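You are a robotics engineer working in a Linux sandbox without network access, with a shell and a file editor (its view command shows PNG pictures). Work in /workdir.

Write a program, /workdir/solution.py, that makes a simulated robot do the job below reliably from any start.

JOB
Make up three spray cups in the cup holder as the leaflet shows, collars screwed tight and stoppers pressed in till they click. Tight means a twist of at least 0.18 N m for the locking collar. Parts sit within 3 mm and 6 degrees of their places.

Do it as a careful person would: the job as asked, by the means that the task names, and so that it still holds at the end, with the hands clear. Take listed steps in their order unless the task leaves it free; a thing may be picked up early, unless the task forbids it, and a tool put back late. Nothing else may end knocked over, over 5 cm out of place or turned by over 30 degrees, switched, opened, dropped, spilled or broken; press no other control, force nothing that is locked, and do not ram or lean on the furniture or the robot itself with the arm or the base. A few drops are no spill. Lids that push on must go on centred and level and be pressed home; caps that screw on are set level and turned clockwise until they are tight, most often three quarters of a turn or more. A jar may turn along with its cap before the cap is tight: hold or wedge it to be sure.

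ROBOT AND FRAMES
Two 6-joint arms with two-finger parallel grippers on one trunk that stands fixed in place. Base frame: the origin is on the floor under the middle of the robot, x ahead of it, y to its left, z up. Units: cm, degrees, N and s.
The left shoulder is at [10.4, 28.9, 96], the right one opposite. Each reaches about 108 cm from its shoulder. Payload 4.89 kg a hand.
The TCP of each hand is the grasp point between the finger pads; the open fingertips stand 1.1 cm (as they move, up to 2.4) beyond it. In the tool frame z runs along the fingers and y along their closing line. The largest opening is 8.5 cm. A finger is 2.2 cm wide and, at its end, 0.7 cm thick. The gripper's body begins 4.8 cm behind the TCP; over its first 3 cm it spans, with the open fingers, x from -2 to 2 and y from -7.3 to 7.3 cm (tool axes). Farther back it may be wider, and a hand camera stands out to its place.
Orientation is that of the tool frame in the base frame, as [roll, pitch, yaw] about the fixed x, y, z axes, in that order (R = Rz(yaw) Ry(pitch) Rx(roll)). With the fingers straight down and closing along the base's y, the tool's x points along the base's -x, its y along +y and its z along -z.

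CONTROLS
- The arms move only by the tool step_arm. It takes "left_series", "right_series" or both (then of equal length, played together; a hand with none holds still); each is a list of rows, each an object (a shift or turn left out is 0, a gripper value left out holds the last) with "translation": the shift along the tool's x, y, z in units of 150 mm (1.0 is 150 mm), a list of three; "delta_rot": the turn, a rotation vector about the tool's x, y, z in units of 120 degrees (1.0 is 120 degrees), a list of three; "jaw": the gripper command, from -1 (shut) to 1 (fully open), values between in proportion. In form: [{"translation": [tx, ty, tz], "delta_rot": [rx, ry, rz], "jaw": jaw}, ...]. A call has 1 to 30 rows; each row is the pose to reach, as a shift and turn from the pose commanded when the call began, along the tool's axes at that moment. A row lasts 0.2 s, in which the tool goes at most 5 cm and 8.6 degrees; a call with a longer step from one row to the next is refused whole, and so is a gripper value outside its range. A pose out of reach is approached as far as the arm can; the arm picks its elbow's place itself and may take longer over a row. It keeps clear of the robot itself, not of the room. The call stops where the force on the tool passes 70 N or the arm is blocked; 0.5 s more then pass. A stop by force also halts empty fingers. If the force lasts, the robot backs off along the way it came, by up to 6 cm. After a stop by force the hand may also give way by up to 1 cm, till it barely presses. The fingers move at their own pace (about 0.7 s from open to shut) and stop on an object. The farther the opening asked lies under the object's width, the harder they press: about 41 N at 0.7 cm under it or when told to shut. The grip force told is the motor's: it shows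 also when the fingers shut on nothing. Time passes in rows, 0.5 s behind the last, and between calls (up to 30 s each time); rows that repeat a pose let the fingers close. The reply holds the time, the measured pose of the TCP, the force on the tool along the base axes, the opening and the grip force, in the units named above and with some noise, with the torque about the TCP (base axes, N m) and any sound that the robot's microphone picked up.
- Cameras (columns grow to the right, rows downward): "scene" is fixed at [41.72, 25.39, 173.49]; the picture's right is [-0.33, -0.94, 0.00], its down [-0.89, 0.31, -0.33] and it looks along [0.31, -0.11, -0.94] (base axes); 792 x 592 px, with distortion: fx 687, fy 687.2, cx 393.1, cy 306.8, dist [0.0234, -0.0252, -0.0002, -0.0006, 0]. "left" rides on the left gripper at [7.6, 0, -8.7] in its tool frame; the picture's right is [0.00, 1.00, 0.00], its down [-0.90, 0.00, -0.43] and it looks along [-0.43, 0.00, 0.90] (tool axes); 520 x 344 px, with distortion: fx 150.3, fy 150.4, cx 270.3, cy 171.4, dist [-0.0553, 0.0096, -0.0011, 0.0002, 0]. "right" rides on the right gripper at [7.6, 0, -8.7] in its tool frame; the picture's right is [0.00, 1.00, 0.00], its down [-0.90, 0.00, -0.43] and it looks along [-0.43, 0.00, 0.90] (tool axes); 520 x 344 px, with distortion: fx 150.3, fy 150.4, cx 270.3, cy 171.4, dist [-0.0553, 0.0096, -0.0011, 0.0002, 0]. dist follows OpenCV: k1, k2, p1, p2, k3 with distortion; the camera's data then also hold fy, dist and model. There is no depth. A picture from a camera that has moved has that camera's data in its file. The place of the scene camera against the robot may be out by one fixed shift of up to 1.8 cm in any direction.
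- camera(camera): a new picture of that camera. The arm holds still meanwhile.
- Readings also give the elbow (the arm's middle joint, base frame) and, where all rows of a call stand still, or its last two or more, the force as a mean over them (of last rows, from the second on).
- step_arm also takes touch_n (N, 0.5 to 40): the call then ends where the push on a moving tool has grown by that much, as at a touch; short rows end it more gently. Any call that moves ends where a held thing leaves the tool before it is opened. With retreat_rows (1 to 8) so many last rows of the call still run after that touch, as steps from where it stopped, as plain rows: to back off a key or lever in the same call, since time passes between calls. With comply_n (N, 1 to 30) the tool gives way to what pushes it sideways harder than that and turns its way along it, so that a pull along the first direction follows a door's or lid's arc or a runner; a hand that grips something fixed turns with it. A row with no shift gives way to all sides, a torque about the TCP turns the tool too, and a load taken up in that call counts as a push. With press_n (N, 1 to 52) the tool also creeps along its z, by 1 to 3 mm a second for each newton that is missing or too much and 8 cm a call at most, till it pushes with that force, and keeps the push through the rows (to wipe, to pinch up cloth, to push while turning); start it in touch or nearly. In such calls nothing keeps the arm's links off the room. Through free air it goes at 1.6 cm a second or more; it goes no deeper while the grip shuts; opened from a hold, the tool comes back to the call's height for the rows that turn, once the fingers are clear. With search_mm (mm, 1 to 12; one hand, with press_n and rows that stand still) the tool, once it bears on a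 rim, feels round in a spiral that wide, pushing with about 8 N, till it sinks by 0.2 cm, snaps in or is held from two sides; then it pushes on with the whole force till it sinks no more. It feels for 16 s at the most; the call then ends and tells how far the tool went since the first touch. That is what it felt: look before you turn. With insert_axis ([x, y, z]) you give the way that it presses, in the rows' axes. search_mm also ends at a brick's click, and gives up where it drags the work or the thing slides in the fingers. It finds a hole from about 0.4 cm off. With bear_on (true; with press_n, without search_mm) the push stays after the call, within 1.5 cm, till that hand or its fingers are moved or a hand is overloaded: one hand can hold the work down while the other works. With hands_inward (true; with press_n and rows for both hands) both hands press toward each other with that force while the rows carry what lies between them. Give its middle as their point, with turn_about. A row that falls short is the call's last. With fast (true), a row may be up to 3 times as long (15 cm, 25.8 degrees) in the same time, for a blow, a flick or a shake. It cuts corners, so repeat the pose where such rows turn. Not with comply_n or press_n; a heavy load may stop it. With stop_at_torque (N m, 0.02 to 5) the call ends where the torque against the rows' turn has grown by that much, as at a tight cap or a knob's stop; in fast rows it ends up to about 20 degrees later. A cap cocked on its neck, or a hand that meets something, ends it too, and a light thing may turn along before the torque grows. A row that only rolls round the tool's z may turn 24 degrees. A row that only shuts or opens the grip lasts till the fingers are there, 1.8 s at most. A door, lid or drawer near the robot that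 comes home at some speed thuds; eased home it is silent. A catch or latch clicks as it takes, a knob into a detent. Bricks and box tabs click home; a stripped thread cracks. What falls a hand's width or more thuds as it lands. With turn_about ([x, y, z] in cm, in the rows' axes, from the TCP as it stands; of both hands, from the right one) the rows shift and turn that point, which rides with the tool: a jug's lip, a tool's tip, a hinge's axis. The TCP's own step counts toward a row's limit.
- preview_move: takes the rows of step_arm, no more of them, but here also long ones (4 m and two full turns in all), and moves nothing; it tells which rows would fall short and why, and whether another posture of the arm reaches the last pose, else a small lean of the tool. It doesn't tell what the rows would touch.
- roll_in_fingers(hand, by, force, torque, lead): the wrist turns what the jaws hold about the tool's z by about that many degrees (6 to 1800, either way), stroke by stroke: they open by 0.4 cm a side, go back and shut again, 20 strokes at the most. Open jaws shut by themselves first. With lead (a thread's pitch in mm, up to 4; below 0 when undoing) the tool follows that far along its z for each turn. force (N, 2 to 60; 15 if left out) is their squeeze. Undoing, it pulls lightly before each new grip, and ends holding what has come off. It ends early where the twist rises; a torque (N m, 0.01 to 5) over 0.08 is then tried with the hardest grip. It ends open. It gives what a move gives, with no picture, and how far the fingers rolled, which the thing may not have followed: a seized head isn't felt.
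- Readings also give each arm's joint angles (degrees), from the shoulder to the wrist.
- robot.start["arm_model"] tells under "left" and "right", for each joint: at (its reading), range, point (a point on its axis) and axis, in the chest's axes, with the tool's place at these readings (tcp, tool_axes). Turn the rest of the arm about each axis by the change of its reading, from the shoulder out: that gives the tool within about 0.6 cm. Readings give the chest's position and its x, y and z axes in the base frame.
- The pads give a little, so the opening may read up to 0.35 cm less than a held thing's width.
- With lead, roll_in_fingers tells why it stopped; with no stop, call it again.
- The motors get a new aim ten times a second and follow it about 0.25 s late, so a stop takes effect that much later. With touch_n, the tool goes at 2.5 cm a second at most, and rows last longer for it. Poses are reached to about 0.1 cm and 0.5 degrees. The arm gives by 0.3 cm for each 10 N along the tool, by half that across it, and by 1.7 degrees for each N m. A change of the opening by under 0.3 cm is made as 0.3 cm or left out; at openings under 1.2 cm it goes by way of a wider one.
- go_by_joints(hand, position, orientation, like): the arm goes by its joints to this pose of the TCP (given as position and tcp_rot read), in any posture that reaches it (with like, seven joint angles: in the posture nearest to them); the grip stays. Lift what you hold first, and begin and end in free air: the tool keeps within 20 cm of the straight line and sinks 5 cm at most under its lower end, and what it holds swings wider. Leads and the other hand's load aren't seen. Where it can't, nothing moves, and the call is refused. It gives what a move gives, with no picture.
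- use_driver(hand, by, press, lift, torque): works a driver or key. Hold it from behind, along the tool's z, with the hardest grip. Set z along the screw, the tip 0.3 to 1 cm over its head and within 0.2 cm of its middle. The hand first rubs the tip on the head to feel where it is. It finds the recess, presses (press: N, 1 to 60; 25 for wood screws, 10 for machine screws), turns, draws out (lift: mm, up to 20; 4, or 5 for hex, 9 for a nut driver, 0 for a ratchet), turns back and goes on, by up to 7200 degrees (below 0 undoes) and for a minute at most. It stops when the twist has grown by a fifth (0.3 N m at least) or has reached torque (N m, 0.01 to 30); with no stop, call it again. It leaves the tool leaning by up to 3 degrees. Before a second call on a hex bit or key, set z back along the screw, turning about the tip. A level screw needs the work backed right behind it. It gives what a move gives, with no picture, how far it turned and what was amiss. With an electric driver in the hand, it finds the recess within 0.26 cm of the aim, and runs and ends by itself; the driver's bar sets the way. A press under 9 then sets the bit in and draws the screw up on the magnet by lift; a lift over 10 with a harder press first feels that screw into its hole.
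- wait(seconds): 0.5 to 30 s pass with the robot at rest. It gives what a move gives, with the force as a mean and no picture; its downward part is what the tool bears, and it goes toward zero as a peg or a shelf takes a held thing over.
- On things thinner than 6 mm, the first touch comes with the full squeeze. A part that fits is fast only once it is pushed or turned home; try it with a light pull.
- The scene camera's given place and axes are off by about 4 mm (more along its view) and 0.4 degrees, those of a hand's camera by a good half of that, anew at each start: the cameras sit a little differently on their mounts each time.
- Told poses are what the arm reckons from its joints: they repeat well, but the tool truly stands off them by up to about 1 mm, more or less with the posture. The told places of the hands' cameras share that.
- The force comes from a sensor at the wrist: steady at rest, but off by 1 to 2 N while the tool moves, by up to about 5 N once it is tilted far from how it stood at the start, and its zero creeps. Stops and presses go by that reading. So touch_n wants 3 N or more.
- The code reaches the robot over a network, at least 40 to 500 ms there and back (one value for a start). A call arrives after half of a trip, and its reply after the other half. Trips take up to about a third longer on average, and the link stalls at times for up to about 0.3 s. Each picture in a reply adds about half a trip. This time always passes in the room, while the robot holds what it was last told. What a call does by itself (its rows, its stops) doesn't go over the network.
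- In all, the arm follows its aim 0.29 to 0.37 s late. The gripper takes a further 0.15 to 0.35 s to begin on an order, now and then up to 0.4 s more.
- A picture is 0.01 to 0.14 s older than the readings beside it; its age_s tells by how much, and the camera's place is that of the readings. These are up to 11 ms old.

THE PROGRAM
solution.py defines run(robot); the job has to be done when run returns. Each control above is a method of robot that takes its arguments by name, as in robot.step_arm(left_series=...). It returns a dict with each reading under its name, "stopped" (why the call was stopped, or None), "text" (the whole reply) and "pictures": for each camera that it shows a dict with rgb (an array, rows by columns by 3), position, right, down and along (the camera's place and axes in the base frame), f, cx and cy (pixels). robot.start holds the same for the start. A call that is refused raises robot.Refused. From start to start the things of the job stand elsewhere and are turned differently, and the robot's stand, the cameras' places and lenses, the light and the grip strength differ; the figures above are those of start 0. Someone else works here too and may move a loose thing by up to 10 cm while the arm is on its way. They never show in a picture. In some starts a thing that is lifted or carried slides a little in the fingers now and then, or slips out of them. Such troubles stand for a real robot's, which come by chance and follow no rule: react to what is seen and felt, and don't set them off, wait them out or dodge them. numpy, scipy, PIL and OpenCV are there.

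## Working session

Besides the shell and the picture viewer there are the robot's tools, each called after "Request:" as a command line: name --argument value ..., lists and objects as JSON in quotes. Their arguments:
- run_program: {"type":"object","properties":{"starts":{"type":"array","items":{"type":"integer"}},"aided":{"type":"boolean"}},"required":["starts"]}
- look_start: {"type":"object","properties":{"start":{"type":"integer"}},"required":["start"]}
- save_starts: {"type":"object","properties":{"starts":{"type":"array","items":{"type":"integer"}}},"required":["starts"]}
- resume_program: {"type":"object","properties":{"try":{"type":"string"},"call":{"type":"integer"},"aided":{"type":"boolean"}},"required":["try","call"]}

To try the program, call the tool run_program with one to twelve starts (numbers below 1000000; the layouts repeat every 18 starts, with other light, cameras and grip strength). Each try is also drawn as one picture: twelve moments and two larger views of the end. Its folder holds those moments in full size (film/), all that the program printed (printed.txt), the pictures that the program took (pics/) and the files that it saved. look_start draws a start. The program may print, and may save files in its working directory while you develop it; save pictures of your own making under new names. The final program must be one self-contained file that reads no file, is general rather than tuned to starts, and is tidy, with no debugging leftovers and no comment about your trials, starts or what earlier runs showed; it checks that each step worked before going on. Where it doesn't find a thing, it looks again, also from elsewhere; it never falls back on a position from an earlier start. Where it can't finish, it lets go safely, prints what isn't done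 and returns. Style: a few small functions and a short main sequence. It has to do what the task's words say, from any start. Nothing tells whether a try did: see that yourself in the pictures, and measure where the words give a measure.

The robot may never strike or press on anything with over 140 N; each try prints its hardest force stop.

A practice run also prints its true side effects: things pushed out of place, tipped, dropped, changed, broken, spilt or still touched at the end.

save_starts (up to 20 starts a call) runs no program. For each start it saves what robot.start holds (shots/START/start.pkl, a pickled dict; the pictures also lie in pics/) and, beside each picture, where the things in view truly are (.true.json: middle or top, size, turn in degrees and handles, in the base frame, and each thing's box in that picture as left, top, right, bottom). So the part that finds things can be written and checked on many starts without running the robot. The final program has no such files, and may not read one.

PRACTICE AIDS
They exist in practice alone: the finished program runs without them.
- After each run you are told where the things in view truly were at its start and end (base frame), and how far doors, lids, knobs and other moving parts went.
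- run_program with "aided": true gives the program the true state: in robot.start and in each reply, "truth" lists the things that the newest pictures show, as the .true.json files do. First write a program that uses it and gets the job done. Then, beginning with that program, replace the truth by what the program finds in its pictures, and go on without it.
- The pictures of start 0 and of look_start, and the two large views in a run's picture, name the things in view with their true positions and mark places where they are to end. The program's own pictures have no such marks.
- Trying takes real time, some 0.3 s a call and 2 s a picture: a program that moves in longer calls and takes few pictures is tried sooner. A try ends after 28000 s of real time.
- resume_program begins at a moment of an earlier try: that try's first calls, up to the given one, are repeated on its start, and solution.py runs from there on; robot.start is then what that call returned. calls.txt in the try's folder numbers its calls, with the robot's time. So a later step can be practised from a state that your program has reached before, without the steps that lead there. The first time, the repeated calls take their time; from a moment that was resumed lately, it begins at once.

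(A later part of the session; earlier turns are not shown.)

```bash
cd /workdir && ls && wc -l src/*.py && cat src/a_base.py src/b_arm.py
```

```text
dev
pics
runs
shots
solution.py
src
src_v1
src_v2
start0
tab.py
   89 src/a_base.py
  125 src/b_arm.py
  144 src/c_view.py
  222 src/d_part.py
  135 src/e_map.py
  172 src/f_plan.py
  320 src/g_job.py
 1207 total
"""Makes up three lined spray cups in the holder: cups, liners, lids, collars, stoppers.

Lengths are in cm, angles in degrees, forces in N; poses are in the robot's base frame.
"""
import contextlib
import itertools
from collections import Counter
from dataclasses import dataclass, replace

import cv2
import numpy as np
from scipy import ndimage, optimize, stats
from scipy.spatial.transform import Rotation

UP = np.array([0.0, 0.0, 1.0])
DOWN = np.diag([-1.0, 1.0, -1.0])
BENCH, BOARD, PLATE, RING = 74.0, 75.2, 75.0, 77.25
RING_PITCH, RING_RADII = 8.8, (2.58, 2.13, 3.03)


class Trouble(Exception):
    """A step did not work."""


class Misplaced(Trouble):
    """The top part of a stack does not sit as it should."""


def norm(v):
    return np.linalg.norm(v, axis=-1)


def unit(v):
    return v / np.maximum(norm(v), 1e-9)[..., None]


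def turn(vector):
    """The rotation matrix of a rotation vector in degrees."""
    return Rotation.from_rotvec(vector, degrees=True).as_matrix()


def angle(a, b):
    return np.degrees(np.arccos(np.clip(np.sum(a * b, -1), -1, 1)))


def heading(degrees):
    a = np.radians(degrees)
    return np.stack([np.cos(a), np.sin(a), 0 * a], -1)


SPOKES = heading(np.arange(0, 360, 10))


def frame(axis):
    """Axes (as columns) whose third is the given one and whose second is level."""
    x, y, z = axis
    cos, sin = np.array([x + 1e-7, y]) / np.hypot(x + 1e-7, y)
    return np.array([[cos * z, -sin, x], [sin * z, cos, y], [-cos * x - sin * y, 0, z]])


def swing(start, end):
    """The shortest rotation that takes one direction to another."""
    return turn(angle(start, end) * unit(np.cross(start, end)))


def lattice(*axes):
    return np.stack(np.meshgrid(*axes, indexing="ij"), -1)


def ramp(values, low, high):
    return np.clip((values - low) / (high - low), 0, 1)


def tip_length(opening):
    """How far the fingertips stand beyond the TCP."""
    return 5.7 * np.sqrt(1 - ((opening / 2 - 0.57) / 5.7) ** 2) - 3.26


def finger_boxes(opening):
    """The fingers and their links as boxes (x, y and z ranges) in the tool frame."""
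    gap, tip = opening / 2, tip_length(opening)
    half = [((-1.1, 1.1), (gap, gap + 0.75), (tip - 0.7, tip)),
            ((-1.1, 1.1), (gap, gap + 1.35), (tip - 3.7, tip - 0.7)),
            ((-1.4, 1.4), (gap, gap + 3.1), (tip - 5.7, tip - 3.5)),
            ((-2.0, 2.0), (max(gap - 1.5, 0), gap + 1.5), (tip - 5.7, tip - 3.8)),
            ((-2.0, 2.0), (0, min(gap + 4.5, 7.3)), (-9.0, max(tip - 5.7, -4.8)))]
    return half + [(x, (-y[1], -y[0]), z) for x, y, z in half]


# ---------------------------------------------------------------- the arms

class Arm:
    """One arm: its kinematics and its moves."""

    def __init__(self, robot, name, readings):
        self.robot, self.name, self.readings = robot, name, readings
        self.side = 1 if name == "left" else -1
        self.base = np.add(robot.start["arm_model"][name]["point"][0], readings["chest position"])
        self.mount, self.bench_tone, self.rings = np.zeros(6), None, None
        self.load, self.errand, self.snaps = None, None, 0

    def read(self, what):
        return np.array(self.readings[f"{self.name}_{what}"])

    @property
    def pose(self):
        return self.read("position"), Rotation.from_euler("xyz", self.read("tcp_rot"), degrees=True).as_matrix()

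    @property
    def opening(self):
        return float(self.read("opening"))

    @property
    def holds(self):
        return self.read("finger_force") > 4

    def wrist(self, position, along):
        """The forearm's end and the direction of the link after it, for tool places and directions."""
        centre = position - 24.2 * along - self.base
        radius = np.maximum(np.hypot(centre[..., 0], centre[..., 1]), 14)
        plane = np.degrees(np.arctan2(centre[..., 1], centre[..., 0]) + self.side * np.arcsin(13.35 / radius))
        normal = heading(plane + 90)
        link = unit(np.cross(along, normal))
        return self.base + centre - 10 * link + self.side * 13.35 * normal, link

    def stretch(self, position, along):
        return np.linalg.norm(self.wrist(position, along)[0] - self.base, axis=-1)

    def roll(self, position, axes):
        """The angle of the last joint, counted about the tool's z."""
        link = self.wrist(position, axes[..., 2])[1]
        return np.degrees(np.arctan2(np.sum(axes[..., 1] * link, -1), -np.sum(axes[..., 0] * link, -1)))

    def reaches(self, position, axes):
        along = axes[..., 2]
        return ((self.stretch(position, along) < 80) & (angle(along, -UP) < 61) & (abs(self.roll(position, axes)) < 169)
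                & (self.wrist(position, along)[0][..., 0] > 24))

    def drawn_in(self, position, axes):
        """The pose, moved toward the arm's base as far as is needed to reach it."""
        while self.stretch(position, axes[:, 2]) > 80:
            position = position + 0.5 * unit(self.base - position) * [1, 1, 0]
        return position, axes

    def off(self, position, axes):
        """How far the tool is from the pose; five degrees count as a centimetre."""
        return max(norm(position - self.pose[0]), angle(axes.T, self.pose[1].T).max() / 5)

    def axes_at(self, position, along, roll):
        link = self.wrist(position, along)[1]
        return np.stack([-link, np.cross(link, along), along], -1) @ turn([0, 0, roll])

    def path(self, start, end, pace):
        """Poses on a straight line, with the last joint kept inside its range."""
        rolls = self.roll(*start), self.roll(*end)
        tilt = angle(start[1][:, 2], end[1][:, 2])
        sweep = np.hypot(rolls[1] - rolls[0], tilt)
        count = int(max(np.linalg.norm(end[0] - start[0]) / pace, sweep / 7.5)) + 1
        while True:
            poses = [start]
            for s in np.arange(1, count + 1) / count:
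                position = start[0] + s * (end[0] - start[0])
                along = unit(start[1][:, 2] + s * (end[1][:, 2] - start[1][:, 2]))
                poses.append((position, self.axes_at(position, along, rolls[0] + s * (rolls[1] - rolls[0]))))
            axes = Rotation.from_matrix([pose[1] for pose in poses])
            if np.degrees((axes[:-1].inv() * axes[1:]).magnitude()).max() < 8.2:
                return poses[1:]
            count += 1

    def step(self, rows, **options):
        self.readings.update(self.robot.step_arm(**{f"{self.name}_series": rows}, **options))
        self.snaps += "snap" in self.readings["text"]
        return self.readings["stopped"]

    def move(self, position, axes, opening=None, pace=4.7, **options):
        """Goes straight to the pose; returns why it stopped early, if it did."""
        poses = [self.pose, *self.path(self.pose, (position, axes), pace)]
        jaw = {} if opening is None else {"jaw": min(opening / 4.25 - 1, 1.0)}
        while len(poses) > 1:
            (origin, start), rows = poses[0], []
            for position, axes in poses[1:31]:
                rotation = Rotation.from_matrix(start.T @ axes).as_rotvec(degrees=True)
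                if np.linalg.norm(rotation) > 170:
                    break
                rows.append({"translation": ((position - origin) @ start / 15).tolist(),
                             "delta_rot": (rotation / 120).tolist(), **jaw})
            if self.step(rows, **options):
                return self.readings["stopped"]
            poses = poses[len(rows):]

    def over(self, goal, height, axes):
        """The tool's pose, near these axes, that holds the load so high above its goal."""
        axes = swing(axes @ self.load.axis, goal.axis) @ axes
        return goal.foot + height * UP - axes @ self.load.foot, axes

    def look(self):
        return View(self.robot.camera(camera=self.name)["pictures"][self.name], self)

    def shift(self, offset, **options):
        position, axes = self.pose
        return self.move(position + offset, axes, **options)

    def grip(self, opening):
        self.step([{"jaw": min(opening / 4.25 - 1, 1.0)}] * 4)

    def spin(self, degrees, pace=23, **options):
        count = int(np.ceil(abs(degrees) / pace))
        return self.step([{"delta_rot": [0, 0, degrees * (i + 1) / count / 120]} for i in range(count)], **options)

    def roll_to(self, roll):
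        if abs(roll - self.roll(*self.pose)) > 2:
            self.spin(roll - self.roll(*self.pose))
```

```bash
cd /workdir && cat src/c_view.py src/d_part.py
```

```text
# ---------------------------------------------------------------- pictures

def tones(rgb):
    """Blueness, greenness and brightness, as logarithms."""
    return np.log(rgb + 4) @ np.array([[-1, 0, 1], [-1 / 2, 1, -1 / 2], [1 / 3, 1 / 3, 1 / 3]], np.float32).T


class View:
    """A picture of a hand camera; its colours are told relative to the bench's."""

    def __init__(self, picture, arm):
        self.lens = picture
        self.told = np.array(picture["position"]), np.array([picture[k] for k in ("right", "down", "along")])
        self.remount(arm.mount)
        self.image = np.dstack([cv2.GaussianBlur(picture["rgb"].astype(np.float32), (0, 0), 0.6), self.beside_hand(arm)])
        if arm.bench_tone is None:
            arm.bench_tone = self.commonest_tone()
        self.bench_tone = arm.bench_tone

    def remount(self, mount):
        position, axes = self.told
        self.position, self.axes = position + mount[:3] @ axes, turn(mount[3:]) @ axes

    def pixels(self, points):
        local = (points - self.position) @ self.axes.T
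        depth = np.maximum(local[..., 2], 0.05)
        x, y = local[..., 0] / depth, local[..., 1] / depth
        k1, k2, p1, p2, k3 = self.lens["dist"]
        r2 = np.minimum(x * x + y * y, 5.0)
        scale = 1 + r2 * (k1 + r2 * (k2 + r2 * k3)) + 2 * (p1 * np.clip(y, -3, 3) + p2 * np.clip(x, -3, 3))
        return np.stack([(x * scale + p2 * r2) * self.lens["f"] + self.lens["cx"],
                         (y * scale + p1 * r2) * self.lens["fy"] + self.lens["cy"]], -1)

    def sample(self, pixels):
        """The red, green and blue at the pixels, and whether these are clear of the hand."""
        places = np.zeros((pixels.size // 512 + 1, 256, 2), np.float32)
        places.reshape(-1)[:pixels.size] = pixels.reshape(-1)
        values = cv2.remap(self.image, places, None, cv2.INTER_LINEAR, borderMode=cv2.BORDER_REPLICATE)
        values = values.reshape(-1, 4)[:pixels.size // 2].reshape(*pixels.shape[:-1], 4)
        return values[..., :3], values[..., 3]

    def clear(self, pixels):
        return self.sample(pixels)[1] > 0.9

    def commonest_tone(self):
        rgb, clear = self.sample(self.pixels(lattice(np.arange(60, 85.0), self.position[1] + np.arange(-40, 40.0), [BENCH])))
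        seen = tones(rgb[clear > 0.9])
        counts, edges = np.histogram(seen[:, 0], np.arange(-0.6, -0.1, 0.01))
        commonest = edges[ndimage.gaussian_filter1d(counts * 1.0, 2).argmax()]
        return np.median(seen[abs(seen[:, 0] - commonest) < 0.05], 0)

    def colours(self, pixels):
        """How much of each colour of the job the pixels show, and how bright they are."""
        rgb, clear = self.sample(pixels)
        blue, green, bright = np.moveaxis(tones(rgb) - self.bench_tone, -1, 0)
        plain = ramp(abs(green + 0.01), 0.16, 0.1)
        pale, teal = ramp(blue, 0.03, 0.22) * plain, ramp(blue, 0.2, 0.8) * ramp(green, 0.03, 0.15)
        yellow, red = ramp(green, 0.04, 0.2) * ramp(blue, 0.3, 0.1), ramp(green, -0.06, -0.3)
        black, glare = ramp(bright, -0.7, -1.1) * ramp(blue, -0.1, 0.1) * plain, ramp(rgb[..., :2].min(-1), 238, 250)
        return {"pale": pale, "teal": teal, "yellow": np.maximum(yellow, glare), "red": red, "glare": glare,
                "dark": ramp(blue, -0.2, -0.05) * ramp(bright, -0.2, -0.6) * plain,
                "wood": ramp(blue, -0.08, -0.22) * plain, "plate": ramp(blue, 0.28, 0.38) * plain,
                "ground": 1 - np.max([pale, teal, yellow, red, black], 0), "bright": bright, "clear": clear}

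    def profiles(self, pixels, colour):
        """How much of the colour the pixels show, and a linear measure of it for placing edges finely."""
        colours, (cast, tint, _) = self.colours(pixels), self.bench_tone
        red, green, blue = np.moveaxis((self.sample(pixels)[0] + 4) / np.exp([0, cast / 2 + tint, cast]), -1, 0)
        return colours[colour], {"pale": blue - red, "teal": blue + green - 2 * red, "red": red + blue - 2 * green, "dark": -red,
                                 "yellow": np.maximum(2 * green - red - blue, 60 * colours["glare"])}[colour]

    def beside_hand(self, arm):
        """1 where the picture shows the room, 0 on the hand and on the border."""
        position, axes = arm.pose
        mask = np.zeros(self.lens["rgb"].shape[:2], np.uint8)
        for box in finger_boxes(arm.opening):
            corners = self.pixels(position + lattice(*box).reshape(-1, 3) @ axes.T)
            cv2.fillConvexPoly(mask, cv2.convexHull(corners.round().astype(np.int32)), 1)
        mask[[0, -1]] = mask[:, [0, -1]] = 1
        return 1 - cv2.dilate(mask, np.ones((7, 7), np.uint8)).astype(np.float32)


def votes(views, points, screens=()):
    """For each colour, how many of the views show it at the points, other than on the screening parts."""
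    counts = Counter()
    for view in views:
        colours = view.colours(view.pixels(points))
        clear = colours["clear"] * ~np.any([part.hides(view.position, points) for part in screens], 0)
        counts.update({name: share * clear for name, share in colours.items()})
    return counts


def ring_scores(view, centres, radii):
    """How much brighter a level ring of the first radius is than those of the others, and how much of it shows."""
    rings = [view.sample(view.pixels(centres[..., None, :] + radius * SPOKES)) for radius in radii]
    shown = np.min([clear for _, clear in rings], 0)
    ridge, *beside = (tones(rgb)[..., 2] for rgb, _ in rings)
    rise = np.sum((ridge - np.mean(beside, 0)) * shown, -1)
    return rise / np.maximum(shown.sum(-1), 12), shown.mean(-1)


def find_ring(view, guess, radii=RING_RADII, least=0.15):
    """The centre of the bright ring near the guess, or None."""
    for step in (0.1, 0.03, 0.01):
        offsets = step * np.arange(-7, 8)
        centres = guess + lattice(offsets, offsets, [0]).reshape(-1, 3)
        scores, shown = ring_scores(view, centres, radii)
        guess = centres[scores.argmax()]
    return guess if scores.max() > least and shown[scores.argmax()] > 0.75 else None


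def find_holder(view):
    """The centres of the holder's three rings, from right to left, or None."""
    centres = lattice(np.arange(45, 100, 0.4), np.arange(-30, 40, 0.4), [RING])[:, :, 0]
    plate = ndimage.uniform_filter(votes([view], centres)["plate"], 18)
    scores = np.zeros_like(plate)
    scores[plate > 0.4] = ring_scores(view, centres[plate > 0.4], RING_RADII)[0]
    best, rings = 0.1, None
    for way in RING_PITCH * heading(np.arange(60, 121, 2)):
        row = np.min([ndimage.shift(scores, i * way[:2] / 0.4, order=1) for i in (-1, 0, 1)], 0)
        if row.max() > best:
            best, rings = row.max(), centres.reshape(-1, 3)[row.argmax()] + np.outer([-1, 0, 1], way)
    return rings


def calibrate(views, rings):
    """The camera's offset on its mount, and the rings' centres, that fit all views best."""
    sightings = [(view, i, find_ring(view, ring)) for view in views for i, ring in enumerate(rings)]
    sightings = [(view, i, view.pixels(centre)) for view, i, centre in sightings if centre is not None]
    if len(sightings) < 6:
        raise Trouble("the holder's rings are not seen well")

    def misfit(values):
        for view in views:
            view.remount(values[:6])
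        centres = rings + np.pad(values[6:].reshape(3, 2), ((0, 0), (0, 1)))
        errors = [view.pixels(centres[i]) - pixel for view, i, pixel in sightings]
        return np.concatenate([*errors, values[:6], np.diff(centres, 2, axis=0)[0] * 20,
                               [20 * (norm(centres[2] - centres[0]) - 2 * RING_PITCH)]])

    values = optimize.least_squares(misfit, np.zeros(12), loss="soft_l1", f_scale=0.4).x
    return values[:6], rings + np.pad(values[6:].reshape(3, 2), ((0, 0), (0, 1)))


# ---------------------------------------------------------------- the parts

@dataclass(eq=False)
class Solid:
    """A box, or a cylinder round its third axis, given by its middle, half sizes and axes."""
    centre: np.ndarray
    half: list
    axes: np.ndarray
    round: bool = False

    def gaps(self, points):
        """How far the points lie outside, across the third axis and along it."""
        x, y, z = np.moveaxis(abs((points - self.centre) @ self.axes), -1, 0)
        across = np.hypot(x, y) - self.half[1] if self.round else np.maximum(x - self.half[0], y - self.half[1])
        return across, z - self.half[2]

    def distance(self, points):
        return np.maximum(*self.gaps(points))


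@dataclass(frozen=True)
class Kind:
    """A kind of part: a stack of cone slices (low height, low radius, high height, high radius), the tilts
    at which it rests, the radius of a hole through it, and how much it gives in a grip."""
    name: str
    colour: str
    slices: tuple
    rests: tuple
    hole: float = 0.0
    give: float = 0.03

    @property
    def height(self):
        return self.slices[-1][2]

    @property
    def radius(self):
        return np.max(np.array(self.slices)[:, 1::2])


CUP = Kind("cup", "pale", ((0, 2.17, 7.2, 2.5),), (0, 87.4, 180))
LINER = Kind("liner", "pale", ((0, 1.85, 6.65, 2.15), (6.65, 2.5, 6.8, 2.5)), (0, 84.4, 180), give=0.5)
LID = Kind("lid", "teal", ((0, 1.95, 0.67, 1.95), (0.67, 2.46, 0.8, 2.47), (0.8, 1.92, 1.8, 1.92),
                           (1.8, 1.92, 2.25, 0.85), (2.25, 0.85, 3.6, 0.85)), (0, 120))
COLLAR = Kind("collar", "yellow", ((0, 2.84, 1.55, 2.95),), (0, 180), hole=1.95)
STOPPER = Kind("stopper", "red", ((0, 0.35, 0.12, 0.5), (0.12, 0.5, 0.8, 0.53), (0.8, 0.53, 1.08, 0.87), (1.08, 0.87, 1.4, 0.69),
                                  (1.4, 0.69, 2.36, 0.69), (2.36, 0.69, 2.48, 0.55)), (0, 99, 180))
SOCKET = Kind("socket", "dark", ((0, 0.95, 0.8, 0.95),), (0,))
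KINDS = CUP, LINER, LID, COLLAR, STOPPER
SEAT = {CUP: 75.0, LINER: 75.5, LID: 81.6, COLLAR: 81.72, STOPPER: 84.45}
RESTING = 2, 2, 0.08, 0.5, 0.5, 40


@dataclass(eq=False)
class Part:
    """A part with the middle of its lower end and its axis; match tells how well it fitted the pictures."""
    kind: Kind
    foot: np.ndarray
    axis: np.ndarray
    match: float = 0.0
    views: tuple = ()

    @property
    def centre(self):
        return self.foot + self.axis * self.kind.height / 2

    @property
    def tilt(self):
        return angle(self.axis, UP)

    @property
    def lowest(self):
        height, radius = np.reshape(self.kind.slices, (-1, 2)).T
        return self.foot[2] + np.min(height * self.axis[2] - radius * norm(self.axis[:2]))

    @property
    def solids(self):
        return [Solid(self.foot + (low + high) / 2 * self.axis, [0, max(radii), (high - low) / 2], frame(self.axis), True)
                for low, high, *radii in np.array(self.kind.slices)[:, [0, 2, 1, 3]]]

    def moved(self, position, axes):
        return Part(self.kind, position + axes @ self.foot, axes @ self.axis)

    def within(self, position, axes):
        return Part(self.kind, (self.foot - position) @ axes, self.axis @ axes)

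    def resting(self, level):
        return replace(self, foot=self.foot + (level - self.lowest) * UP)

    def settled(self, level):
        """The part in the nearest pose in which it can rest on level ground."""
        tilt = min(self.kind.rests, key=lambda rest: abs(rest - self.tilt))
        axis = turn(tilt * frame(self.axis)[:, 1]) @ UP
        return replace(self, foot=self.centre - axis * self.kind.height / 2, axis=axis).resting(level)

    def before(self, other, eye):
        """Whether the part is nearer to the eye than the other and close to the line of sight to it."""
        near, far = self.centre - eye, other.centre - eye
        reach = 0.7 * sum(max(part.kind.height, 2 * part.kind.radius) for part in (self, other))
        return near @ near < far @ far and norm(near - far * (near @ far) / (far @ far)) < reach

    def hides(self, eye, points):
        """Whether the lines from the eye through the points meet the part."""
        axes = frame(self.axis)
        start, rays = (eye - self.foot) @ axes, (points - eye) @ axes
        low, low_radius, high, high_radius = np.array(self.kind.slices).T[..., None]
        ends = (np.array([low, high]) - start[2]) / (rays[:, 2] + 1e-9)
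        nearest = -(rays[:, :2] @ start[:2]) / (np.sum(rays[:, :2] ** 2, 1) + 1e-9)
        x, y, z = np.moveaxis(start + np.array([*ends, np.clip(nearest, ends.min(0), ends.max(0))])[..., None] * rays, -1, 0)
        return (np.hypot(x, y) < low_radius + (high_radius - low_radius) * (z - low) / (high - low)).any((0, 1))

    def outline(self, eye):
        """Points of the outline seen from the eye, and the outward directions there."""
        axes = frame(self.axis)
        start = (eye - self.foot) @ axes
        height, radius = np.unique(np.reshape(self.kind.slices, (-1, 2)), axis=0).T[..., None, None]
        rims = radius * SPOKES + height * UP
        out = unit(np.cross(SPOKES[:, [1, 0, 2]] * [-1, 1, 0], rims - start))
        points, outward = [rims.reshape(-1, 3)], [(out * np.sign(np.sum(out * SPOKES, -1))[..., None]).reshape(-1, 3)]
        for low, low_radius, high, high_radius in self.kind.slices:
            slope = (high_radius - low_radius) / (high - low)
            cosine = (low_radius + slope * (start[2] - low)) / (norm(start[:2]) + 1e-9)
            rises = np.arange(0.2, high - low - 0.1, self.kind.radius / 5)[:, None]
            for side in (-1, 1) if abs(cosine) < 1 else ():
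                spoke = heading(np.degrees(np.arctan2(start[1], start[0]) + side * np.arccos(cosine)))
                points.append((low_radius + slope * rises) * spoke + (low + rises) * UP)
                outward.append(unit(spoke - slope * UP) + 0 * rises)
        points, outward = self.foot + np.concatenate(points) @ axes.T, np.concatenate(outward) @ axes.T
        shown = ~self.hides(eye, points + 0.02 * outward)
        points, outward = points[shown], outward[shown]
        if self.kind.hole:
            rim = self.kind.hole * SPOKES + self.kind.height * UP
            inward = unit(np.cross(rim - start, np.cross(SPOKES, UP))) * np.sign(start[2])
            through = norm(rim - (rim - start) * self.kind.height / (self.kind.height - start[2])) < 2.4
            points, outward = np.r_[points, self.foot + rim[through] @ axes.T], np.r_[outward, inward[through] @ axes.T]
        return points, outward


def edge_offsets(part, view, reach, others):
    """Outline points, their outward directions, cm per pixel, and the offset and strength of the edge there."""
    points, outward = part.outline(view.position)
    for other in others:
        shown = ~other.hides(view.position, points + 0.1 * outward)
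        points, outward = points[shown], outward[shown]
    pixels = view.pixels(points)
    stride = view.pixels(points + 0.05 * outward) - pixels
    shown = view.clear(pixels + 2 * unit(stride))
    points, outward, pixels, stride = points[shown], outward[shown], pixels[shown], stride[shown]
    steps = np.arange(-reach - 1.5, reach + 1.6, 0.5)
    shape, contrast = view.profiles(pixels[:, None] + steps[:, None] * unit(stride)[:, None], part.kind.colour)
    falls, steps = np.maximum(shape[:, :-6] - shape[:, 6:], 0), steps[3:-3]
    near = abs(steps - steps[(falls * np.exp(-0.5 * (steps / reach) ** 2)).argmax(1), None]) < 2.1
    slopes = (contrast[:, 2:-4] - contrast[:, 4:-2]) * near
    weights = np.maximum(slopes - 0.5 * slopes.max(1, keepdims=True), 0) + 1e-9 * near
    return points, outward, 0.05 / (norm(stride) + 1e-9), weights @ steps / weights.sum(1), (falls * near).max(1)


def fit(part, views, slack=(2, 2, 2, 40, 40, 40), reaches=(6, 5, 4, 3, 3, 3), others=()):
    """The part moved onto its outline in the views; slack is the shift and turn to be expected, by axis."""
    prior = np.diag(np.array([*slack[:3], *np.radians(slack[3:]), 0.3]) ** -2.0)
    moved, screens = np.zeros(7), [[other for other in others if other.before(part, view.position)] for view in views]
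    for reach in reaches:
        points, outward, size, offset, strength = map(
            np.concatenate, zip(*(edge_offsets(part, view, reach, screen) for view, screen in zip(views, screens))))
        slopes = np.c_[np.c_[outward, np.cross(points - part.centre, outward)] / size[:, None], np.ones(len(size))]
        errors, step = offset - moved[6], np.zeros(7)
        for spread in (reach / 2, reach / 4, reach / 5):
            weights = strength ** 2 / (1 + ((errors - slopes @ step) / spread) ** 2)
            step = np.linalg.solve(slopes.T * weights @ slopes + prior, slopes.T * weights @ errors - prior @ moved)
        moved += step
        axis = turn(np.degrees(step[3:6])) @ part.axis
        agreement = strength * np.exp(-((errors - slopes @ step) / 0.8) ** 2)
        part = Part(part.kind, part.centre + step[:3] - axis * part.kind.height / 2, axis,
                    agreement @ size ** -2 / (np.sum(size ** -2) + 1e-9) * min(len(size) / 15, 1), tuple(views))
    return part


def poses(kind, centre, level, tilts):
    """A part of this kind standing about that place, at these tilts and turned every way."""
    for tilt in tilts:
        for bearing in range(0, 360, 45) if tilt % 180 else [0]:
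            axis = turn(tilt * heading(bearing)) @ UP
            yield Part(kind, centre - axis * kind.height / 2, axis).resting(level)


def whiteness(part, views):
    """How much brighter than its surroundings the part's mouth and upper side are."""
    rim = part.foot + (2.2 * SPOKES + part.kind.height * UP) @ frame(part.axis).T
    side = part.centre + np.outer(np.linspace(-2.5, 2.5, 36), part.axis) + 2 * UP
    rises = []
    for view in views:
        on, around = (view.colours(view.pixels(points)) for points in (rim if part.tilt < 45 else side, part.centre + 7 * SPOKES))
        shown, ground = on["clear"] > 0.9, around["clear"] * around["ground"] > 0.7
        if shown.sum() > 18 and ground.sum() > 5:
            rises.append(np.percentile(on["bright"][shown], 40) - np.median((around["bright"] + 0.35 * around["wood"])[ground]))
    return np.median(rises) if rises else np.nan


def coverage(part, view, colour):
    """The share of the part's edge at which the view shows this colour."""
    points, outward = part.outline(view.position)
    seen = view.colours(view.pixels(points - 0.35 * outward))
    shares = seen[colour][seen["clear"] > 0.9]
    return np.mean(shares > 0.75) if len(shares) > 15 else 0


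def gone(parts, view):
    """Whether the view shows bare ground where one of the parts was."""
    return any(coverage(part, view, "ground") > 0.28 for part in parts)


def identify(kind, centre, level, views, others=(), *guesses):
    """The part, in the pose that fits best, which the views show about that place; resting poses are preferred."""
    tries = [fit(part, views[:3], (1, 1, 0.3, 5, 5, 20), (8, 5, 3), others)
             for part in (*guesses, *poses(kind, centre, level, kind.rests))]
    best = sorted(tries, key=lambda part: -part.match)[:3]
    resting = max((fit(part.settled(level), views, RESTING, others=others) for part in best), key=lambda p: p.match)
    free = max((fit(part, views, others=others) for part in best), key=lambda p: p.match)
    leans = free.match - 0.08 > resting.match and free.lowest > BENCH - 0.4
    return free if leans and (resting.match < 0.45 or kind is not STOPPER) else resting
```

```bash
cd /workdir && cat src/e_map.py src/f_plan.py
```

```text
# ---------------------------------------------------------------- the bench

def find_ends(views, middle):
    """The x of the bench's front edge and the y of its left end, where the wall is."""
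    points = lattice(middle[0] + np.arange(-40, 8, 0.5), middle[1] + np.arange(-15, 75, 0.5), [BENCH])[:, :, 0]
    seen = votes(views, points)
    ground = seen["ground"] > 0.75 * seen["clear"] + 0.01
    front = np.argmax(ground[:, :100].mean(1) > 0.6)
    return points[front, 0, 0], points[0, np.flatnonzero(ground[front:].mean(0) > 0.4)[-1], 1]


def find_boards(views, middle, front):
    cells = lattice(np.arange(front, middle[0] + 25, 0.2), middle[1] + np.arange(-60, 60, 0.2), [BOARD])[:, :, 0]
    seen = votes(views, cells)
    wood = ndimage.binary_opening(seen["wood"] > 0.6 * seen["ground"] + 0.2, iterations=2)
    labels, last = ndimage.label(ndimage.binary_dilation(wood, iterations=12))
    for label in range(1, last + 1):
        if np.sum(wood & (labels == label)) > 2500:
            centre, size, bearing = cv2.minAreaRect(cells[wood & (labels == label)][:, :2].astype(np.float32))
            yield Solid(np.array([*centre, BENCH]), [size[0] / 2, size[1] / 2, BOARD - BENCH], turn(bearing * UP))


def find_leaflet(views, middle):
    """The leaflet, which stands behind the holder and leans back."""
    points = lattice(middle[0] + np.arange(5.5, 25, 0.1), middle[1] + np.arange(-16, 11.0), [BENCH])[:, :, 0]
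    seen = votes(views, points)
    covered = seen["pale"] > 3 * seen["ground"]
    feet = points[ndimage.minimum_filter1d(covered, 8, axis=0, origin=-4).argmax(0), np.arange(points.shape[1])]
    slope, start = stats.siegelslopes(feet[:, 0], feet[:, 1])
    foot = np.array([start + slope * middle[1], middle[1], BENCH])
    axes = turn(-np.degrees(np.arctan(slope)) * UP) @ turn([0, 27, 0])
    face = lattice([0], np.arange(-40, 40, 0.2), np.arange(6, 14.0))[0]
    seen = votes(views, foot + face @ axes.T)
    covered = seen["pale"] > 2 * seen["ground"]
    labels = ndimage.label(ndimage.binary_closing(covered.mean(1) > 0.4, iterations=8))[0]
    right, left = face[labels == labels[len(face) // 2], 0, 1][[0, -1]]
    return Solid(foot + axes @ [8, (left + right) / 2, 10], [8, (left - right) / 2, 20.5], axes)


def count(parts, kind):
    return sum(part.kind is kind for part in parts)


class Bench:
    """What stands where: the fixed things, the loose parts, and the parts that are in the holder."""

    def __init__(self, rings, views):
        self.rings, self.middle = rings, rings[1]
        self.front, self.left = find_ends(views, self.middle)
        self.wall = Solid(np.array([0, self.left + 100, 0]), [200, 100, 200], np.eye(3))
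        self.leaflet = find_leaflet(views, self.middle)
        self.boards = list(find_boards(views, self.middle, self.front))
        way = unit(rings[2] - rings[0])
        self.plate = Solid(self.middle * [1, 1, 0] + BENCH * UP, [12.5, 4.5, PLATE - BENCH], np.c_[way, np.cross(UP, way), UP])
        self.floors = [Solid(np.array([self.front + 100, 0, 0]), [100, 200, BENCH], np.eye(3)), self.plate, *self.boards]
        self.fixed = [self.wall, self.leaflet, *(Solid(ring - UP, [0, 2.75, 1.15], np.eye(3), True) for ring in rings)]
        self.loose, self.sockets, self.stacks = [], [], [[], [], []]

    @property
    def parts(self):
        return self.loose + self.sockets + sum(self.stacks, [])

    def solids(self, without=()):
        """All that stands on the floors."""
        return self.fixed + [solid for part in self.parts if part not in without for solid in part.solids]

    def stack_at(self, part):
        return self.stacks[norm(self.rings - part.foot).argmin()]

    def level(self, points):
        """The height of the floor under the points."""
        return np.max([np.where(floor.gaps(points)[0] < 0, floor.centre[2] + floor.half[2], BENCH) for floor in self.floors], 0)

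    def top(self, index):
        return max([RING + 0.15] + [part.foot[2] + part.kind.height for part in self.stacks[index]])

    def seat(self, index):
        """The next part of the stack in its place."""
        kind = KINDS[len(self.stacks[index])]
        return Part(kind, np.r_[self.rings[index, :2], SEAT[kind]], UP)

    def support(self, points, kind):
        """The height at which a part of this kind rests at the points, on a floor or on a stack."""
        return np.max([self.level(points)] + [SEAT.get(kind, 0) * (norm(points[..., :2] - ring[:2]) < 3)
                                              for ring, stack in zip(self.rings, self.stacks) if stack], 0)

    def traces(self, kind, views):
        """Points over the bench, and whether the views show something of that kind's colour at them."""
        cells = lattice(np.arange(self.front + 0.6, self.middle[0] + 22, 0.4),
                        np.arange(self.middle[1] - 56, self.left - 1.5, 0.4), [0])[:, :, 0]
        level = self.support(cells, kind)
        cells[..., 2] = level + min(kind.radius, 0.6 * kind.height)
        seen = votes(views, cells)
        against = seen["wood" if kind is SOCKET else "ground"] * (4 if kind.colour == "pale" else 2)
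        solid = seen[kind.colour] > np.maximum(against, 1.2)
        solid &= (self.leaflet.distance(cells) > 1) & ((self.plate.gaps(cells)[0] > 0) | (kind.colour != "pale"))
        return cells, solid & ((level == BOARD) | (kind is not SOCKET))

    def find(self, kind, views, found, thorough):
        """Adds the parts of this kind's colour that the views show; a thorough search settles for a poorer fit."""
        cells, solid = self.traces(kind, views)
        spread = norm(lattice(*[np.arange(-7, 8) * 0.4] * 2))
        stamp = (spread >= kind.hole) & (spread < 0.9 * kind.radius)
        for _ in range(25):
            rivals = [p for p in found if p.kind.colour == kind.colour or (kind is SOCKET and p.kind is not STOPPER)]
            for body in sum((part.solids for part in rivals), []):
                solid[solid] = body.distance(cells[solid]) > 0.3 * kind.radius
            solid[solid] = votes(views, cells[solid], [p for p in rivals if p.foot[2] > RING])[kind.colour] > 1.2
            share = ndimage.gaussian_filter(cv2.filter2D(solid * 1.0, -1, stamp / stamp.sum()), 0.7)
            if share.max() < 0.3:
                break
            centre = cells.reshape(-1, 3)[share.argmax()]
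            nearest = sorted(views, key=lambda view: norm(view.position - centre) + 50 * ~view.clear(view.pixels(centre)))[:5]
            level = self.support(centre, kind)
            part = identify(LINER if kind is CUP else kind, centre, level, nearest, found)
            if kind is CUP:
                part = identify(LINER if whiteness(part, nearest) > 0.25 else CUP, part.centre, level, nearest, found)
            solid &= norm(cells - centre) > 0.9 * kind.radius
            least = 0.28 if thorough and count(found, part.kind) < 3 else 0.36
            if part.match > least and part.centre[0] > self.front and self.leaflet.distance(part.centre) > 0.7 * kind.radius and all(
                    norm(part.centre - p.centre) > 0.6 * (kind.radius + p.kind.radius) for p in rivals):
                found.append(part)

    def find_parts(self, views, thorough=False):
        found = sum(self.stacks, [])
        for kind in CUP, LID, COLLAR, STOPPER, SOCKET:
            self.find(kind, views, found, thorough)
        self.loose = [part for part in found if part.kind is not SOCKET and part not in sum(self.stacks, [])]
        self.sockets = [part for part in found if part.kind is SOCKET]

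    @property
    def complete(self):
        return all(count(self.parts, kind) >= 3 for kind in KINDS)


# ---------------------------------------------------------------- grips and ways

@dataclass(frozen=True)
class Grip:
    """A hold on a part: the fingers' lean from its axis, how far their tips reach past the axis and at what
    height, the width between the pads, the hand's turn about the fingers, and how much it is to be avoided."""
    lean: float
    past: float
    height: float
    width: float
    twist: float = 0
    cost: float = 0

    def poses(self, part):
        """The tool's positions and axes for this hold, from all round the part."""
        around = frame(part.axis) @ turn(np.outer(np.arange(0, 360, 10), UP))
        axes = around @ turn([0, -self.lean, 0]) @ DOWN @ turn([0, 0, self.twist])
        return part.foot + around @ [self.past, 0, self.height] - tip_length(self.width) * axes[..., 2], axes


def from_above(width, *rows):
    """Holds from which a part can be set upright; the steeper the better."""
    return [Grip(lean, past, height, width, twist, lean / 30) for lean, past, height in rows for twist in (0, 180)]


def from_aside(depth, *rows, twist=0):
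    """Holds for a part that lies, in which the pads' corners reach so deep past its axis."""
    return [Grip(lean, depth - 1.1 * abs(np.cos(np.radians(lean))), height, width, twist + flip, cost)
            for lean, height, width, cost in rows for flip in (0, 180)]


GRIPS = {
    CUP: from_above(5, (0, 0, 6), (15, 0, 6.1), (30, 0.2, 6.2), (45, 0.4, 6.2), (55, 0.6, 6.3))
    + from_aside(1.3, (70, 3.5, 4.75, 0.3), (87, 3.8, 4.75, 0), (105, 4.5, 4.75, 0.3), (120, 4.5, 4.75, 0.5), (135, 1.5, 4.5, 0.5))
    + from_aside(-0.5, (90, 3.6, 7.2, 4), twist=90),
    LINER: from_above(5, (0, 0, 6), (15, 0, 6), (30, 0.2, 6), (45, 0.4, 6), (55, 0.6, 6.1))
    + from_aside(1.2, (70, 3.5, 4.1, 0.3), (84, 3.8, 4.1, 0), (105, 4.5, 4.1, 0.3), (120, 4.5, 4.1, 0.5), (135, 1.5, 3.9, 0.5))
    + from_aside(-0.3, (90, 3.4, 7.2, 4), twist=90),
    LID: from_above(1.7, (0, 0, 2.6), (15, 0, 2.7), (30, 0.2, 2.85), (45, 0.35, 3.1)) + from_aside(1, (85, 1.2, 4.95, 0)),
    COLLAR: from_above(5.8, (0, 0, 0.4), (15, 0.1, 0.55), (30, 0.3, 0.8), (45, 0.5, 1.05), (180, 0, 1.15))
    + from_aside(1, (122, 0.5, 5.8, 0)),
    STOPPER: from_above(1.4, (0, 0, 1.45), (15, 0, 1.55), (30, -0.1, 1.65), (45, -0.2, 1.55))
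    + from_aside(0.62, (99, 2.45, 1.4, 0), (99, 1.5, 1.75, 0.3), (99, 0.5, 1.75, 0.6), (75, 0.3, 1.75, 0.6), (120, 1.9, 1.75, 0.5),
                 (140, 1.6, 1.75, 0.5)) + from_aside(0.7, (99, 1.24, 2.5, 2), twist=90),
}
LAID = {CUP: (87.4, 0), LINER: (84.4, 0), LID: (0, 30), COLLAR: (0, 65, 180), STOPPER: (99,)}
SLACK, BACK, UNSURE = 0.9, 5.0, 30


def hand_shape(opening, load=None):
    """Balls (middles in the tool frame, radii) that stand for the hand and for what it carries."""
    boxes = finger_boxes(opening) + [((6.3, 9.9), (-1.8, 1.8), (-11.6, -8)), ((-6, -3.7), (-2, 2), (-12, -8))]
    balls = [[0, 0, z, 4.5] for z in (-12.5, -15, -18, -21)]
    for box in boxes:
        behind = tip_length(opening) - box[2][1]
        step, margin = (0.55, 0) if behind < 0.1 else (1.2, 0.1) if behind < 1 else (2, 0.4)
        balls += lattice(*(np.linspace(a, b, round((b - a) / step) + 1) for a, b in box), [margin]).reshape(-1, 4).tolist()
    for height, radius in np.reshape(load.kind.slices, (-1, 2)) if load else ():
        rim = load.foot + (radius * heading(np.arange(0, 360, 30)) + height * UP) @ frame(load.axis).T
        balls += np.pad(rim, ((0, 0), (0, 1))).tolist()
    return np.array(balls)


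def clearance(arm, positions, axes, shape, solids):
    """For each pose, the least gap between the solids and the hand or wrist."""
    end, link = arm.wrist(positions, axes[..., 2])
    centre = positions - 24.2 * axes[..., 2]
    points = np.concatenate([positions[:, None] + shape[:, :3] @ axes.transpose(0, 2, 1),
                             np.stack([centre, centre - 10 * link, end], 1)], 1)
    radii = np.r_[shape[:, 3], 6, 6, 6]
    near = [solid for solid in solids if solid.distance(positions).min() < 25 or solid.distance(end).min() < 12]
    return np.min([(solid.distance(points) - radii).min(1) for solid in near], 0, initial=20)


def ways(bench, arms, part, grips, without=()):
    """For each arm and grip that can hold the part as it stands: the cost and the tool's pose of the best way."""
    solids, best = bench.solids([part, *without]), {}
    for arm, grip in itertools.product(arms, grips):
        positions, axes = grip.poses(part)
        free = arm.reaches(positions, axes) & arm.reaches(positions + 8 * UP, axes)
        free &= arm.reaches(positions - BACK * axes[..., 2], axes) & (abs(axes[:, 2, 1]) < 0.5)
        if not free.any() or (part.foot[1] - bench.middle[1]) * arm.side < -14:
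            continue
        positions, axes = positions[free], axes[free]
        shape = hand_shape(grip.width + SLACK) + [0, 0, tip_length(grip.width) - tip_length(grip.width + SLACK), 0]
        gap = clearance(arm, positions, axes, shape, solids)
        costs = (grip.cost + angle(axes[..., 2], -UP) / 60 + 2 * abs(axes[:, 2, 1]) + abs(arm.roll(positions, axes)) / 300
                 + ramp(arm.stretch(positions, axes[..., 2]), 72, 80) + 2 * ramp(gap, 0.5, 0) + 0.5 * ramp(gap, 2.5, 0))
        costs[(gap < 0.05) | (clearance(arm, positions, axes, shape, bench.floors) < 0.08)
              | (clearance(arm, positions - BACK * axes[..., 2], axes, shape, [bench.wall]) < 1)] = np.inf
        if costs.min() < np.inf:
            best[arm, grip] = costs.min(), (positions[costs.argmin()], axes[costs.argmin()])
    return best


@dataclass
class Move:
    """A way to carry a part to a goal, with the tool's poses at both ends."""
    cost: float
    arm: Arm
    grip: Grip
    part: Part
    goal: Part
    start: tuple
    end: tuple


def moves(part, starts, goal, ends):
    return [Move(starts[key][0] + ends[key][0], *key, part, goal, starts[key][1], ends[key][1]) for key in starts if key in ends]


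def free_spots(bench, part, near):
    """Level places with room round them where the part can be laid down, the nearest first and well apart."""
    spots = lattice(np.arange(bench.front + 8, bench.middle[0] + 6, 2), bench.middle[1] + np.arange(-40, 41, 2), [0]).reshape(-1, 3)
    spots[:, 2] = bench.level(spots)
    level = np.ptp(bench.level(spots[:, None] + 4.5 * heading(np.arange(0, 360, 30))), axis=1) == 0
    room = np.min([solid.distance(spots + 0.5 * UP) for solid in bench.solids([part])], 0)
    spots = spots[level & (room > part.kind.height / 2 + 2.5) & (spots[:, 2] != PLATE)]
    while len(spots):
        spot = spots[norm(spots - near).argmin()]
        spots = spots[norm(spots - spot) > 7]
        yield spot


def plan(bench, arms, seat):
    """The moves that take a loose part to the seat or, failing that, to a place from which it can go there.
    A part that lies on the holder is cleared away first."""
    parts, grips = [part for part in bench.loose if part.kind is seat.kind], GRIPS[seat.kind]
    strays = [part for part in parts if bench.plate.gaps(part.centre)[0] < 0]
    ends = ways(bench, arms, seat, grips, bench.stack_at(seat) + strays)
    options = [move for part in parts if not strays
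               for move in moves(part, ways(bench, arms, part, {grip for _, grip in ends}), seat, ends)]
    for part in () if options else strays or parts:
        starts = ways(bench, arms, part, grips)
        useful = {grip for _, grip in [*starts, *ends]}
        for spot in itertools.islice(free_spots(bench, part, seat.foot - [11, 0, 0]), 8 if starts else 0):
            for goal in poses(part.kind, spot, spot[2], LAID[part.kind]):
                between = ways(bench, arms, goal, useful, [part])
                onward = min([move.cost for move in moves(goal, between, seat, ends)],
                             default=UNSURE if norm(goal.centre - part.centre) > 4 else np.inf)
                options += [replace(move, cost=move.cost + onward) for move in moves(part, starts, goal, between)]
            if any(move.cost < UNSURE for move in options):
                break
    options = [move for move in options if move.cost < np.inf]
    if not options:
        raise Trouble(f"no way to bring a {seat.kind.name} to the holder")
    return options


def detour(bench, arm, end):
    """The poses that lead a load along the front of the holder instead of across it."""
    way = arm.path(arm.pose, end, 1.5)
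    places = np.array([arm.load.moved(*pose).centre for pose in way])
    across = np.flatnonzero((bench.plate.gaps(places)[0] < 2) & (norm(places[:, :2] - places[-1, :2]) > 4))
    for i in across[[0, -1]] if len(across) and np.ptp(places[across, 1]) > 3 else ():
        position = way[i][0] + [bench.middle[0] - 7.5 - places[i, 0], 0, 0]
        yield position, arm.axes_at(position, way[i][1][:, 2], arm.roll(*way[i]))


def route(bench, arm, end, opening):
    """The poses at which a clear way to the end pose bends: it rises, goes across above the parts and comes down."""
    shape = hand_shape(opening, arm.load)
    solids = bench.solids() + [Solid(np.zeros(3), [300, 300, 82.4], np.eye(3))]
    corners = [arm.pose, *(detour(bench, arm, end) if arm.load else ()), end]
    for height in np.arange(84, 112, 1.5):
        bends = [arm.drawn_in(np.maximum(position, [-np.inf, -np.inf, height]), axes) for position, axes in corners]
        positions, axes = map(np.array, zip(bends[0], *(pose for leg in zip(bends, bends[1:]) for pose in arm.path(*leg, 1.5))))
        if clearance(arm, positions, axes, shape, solids).min() > 0.8:
            return bends
    raise Trouble(f"no clear way for the {arm.name} arm")
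```

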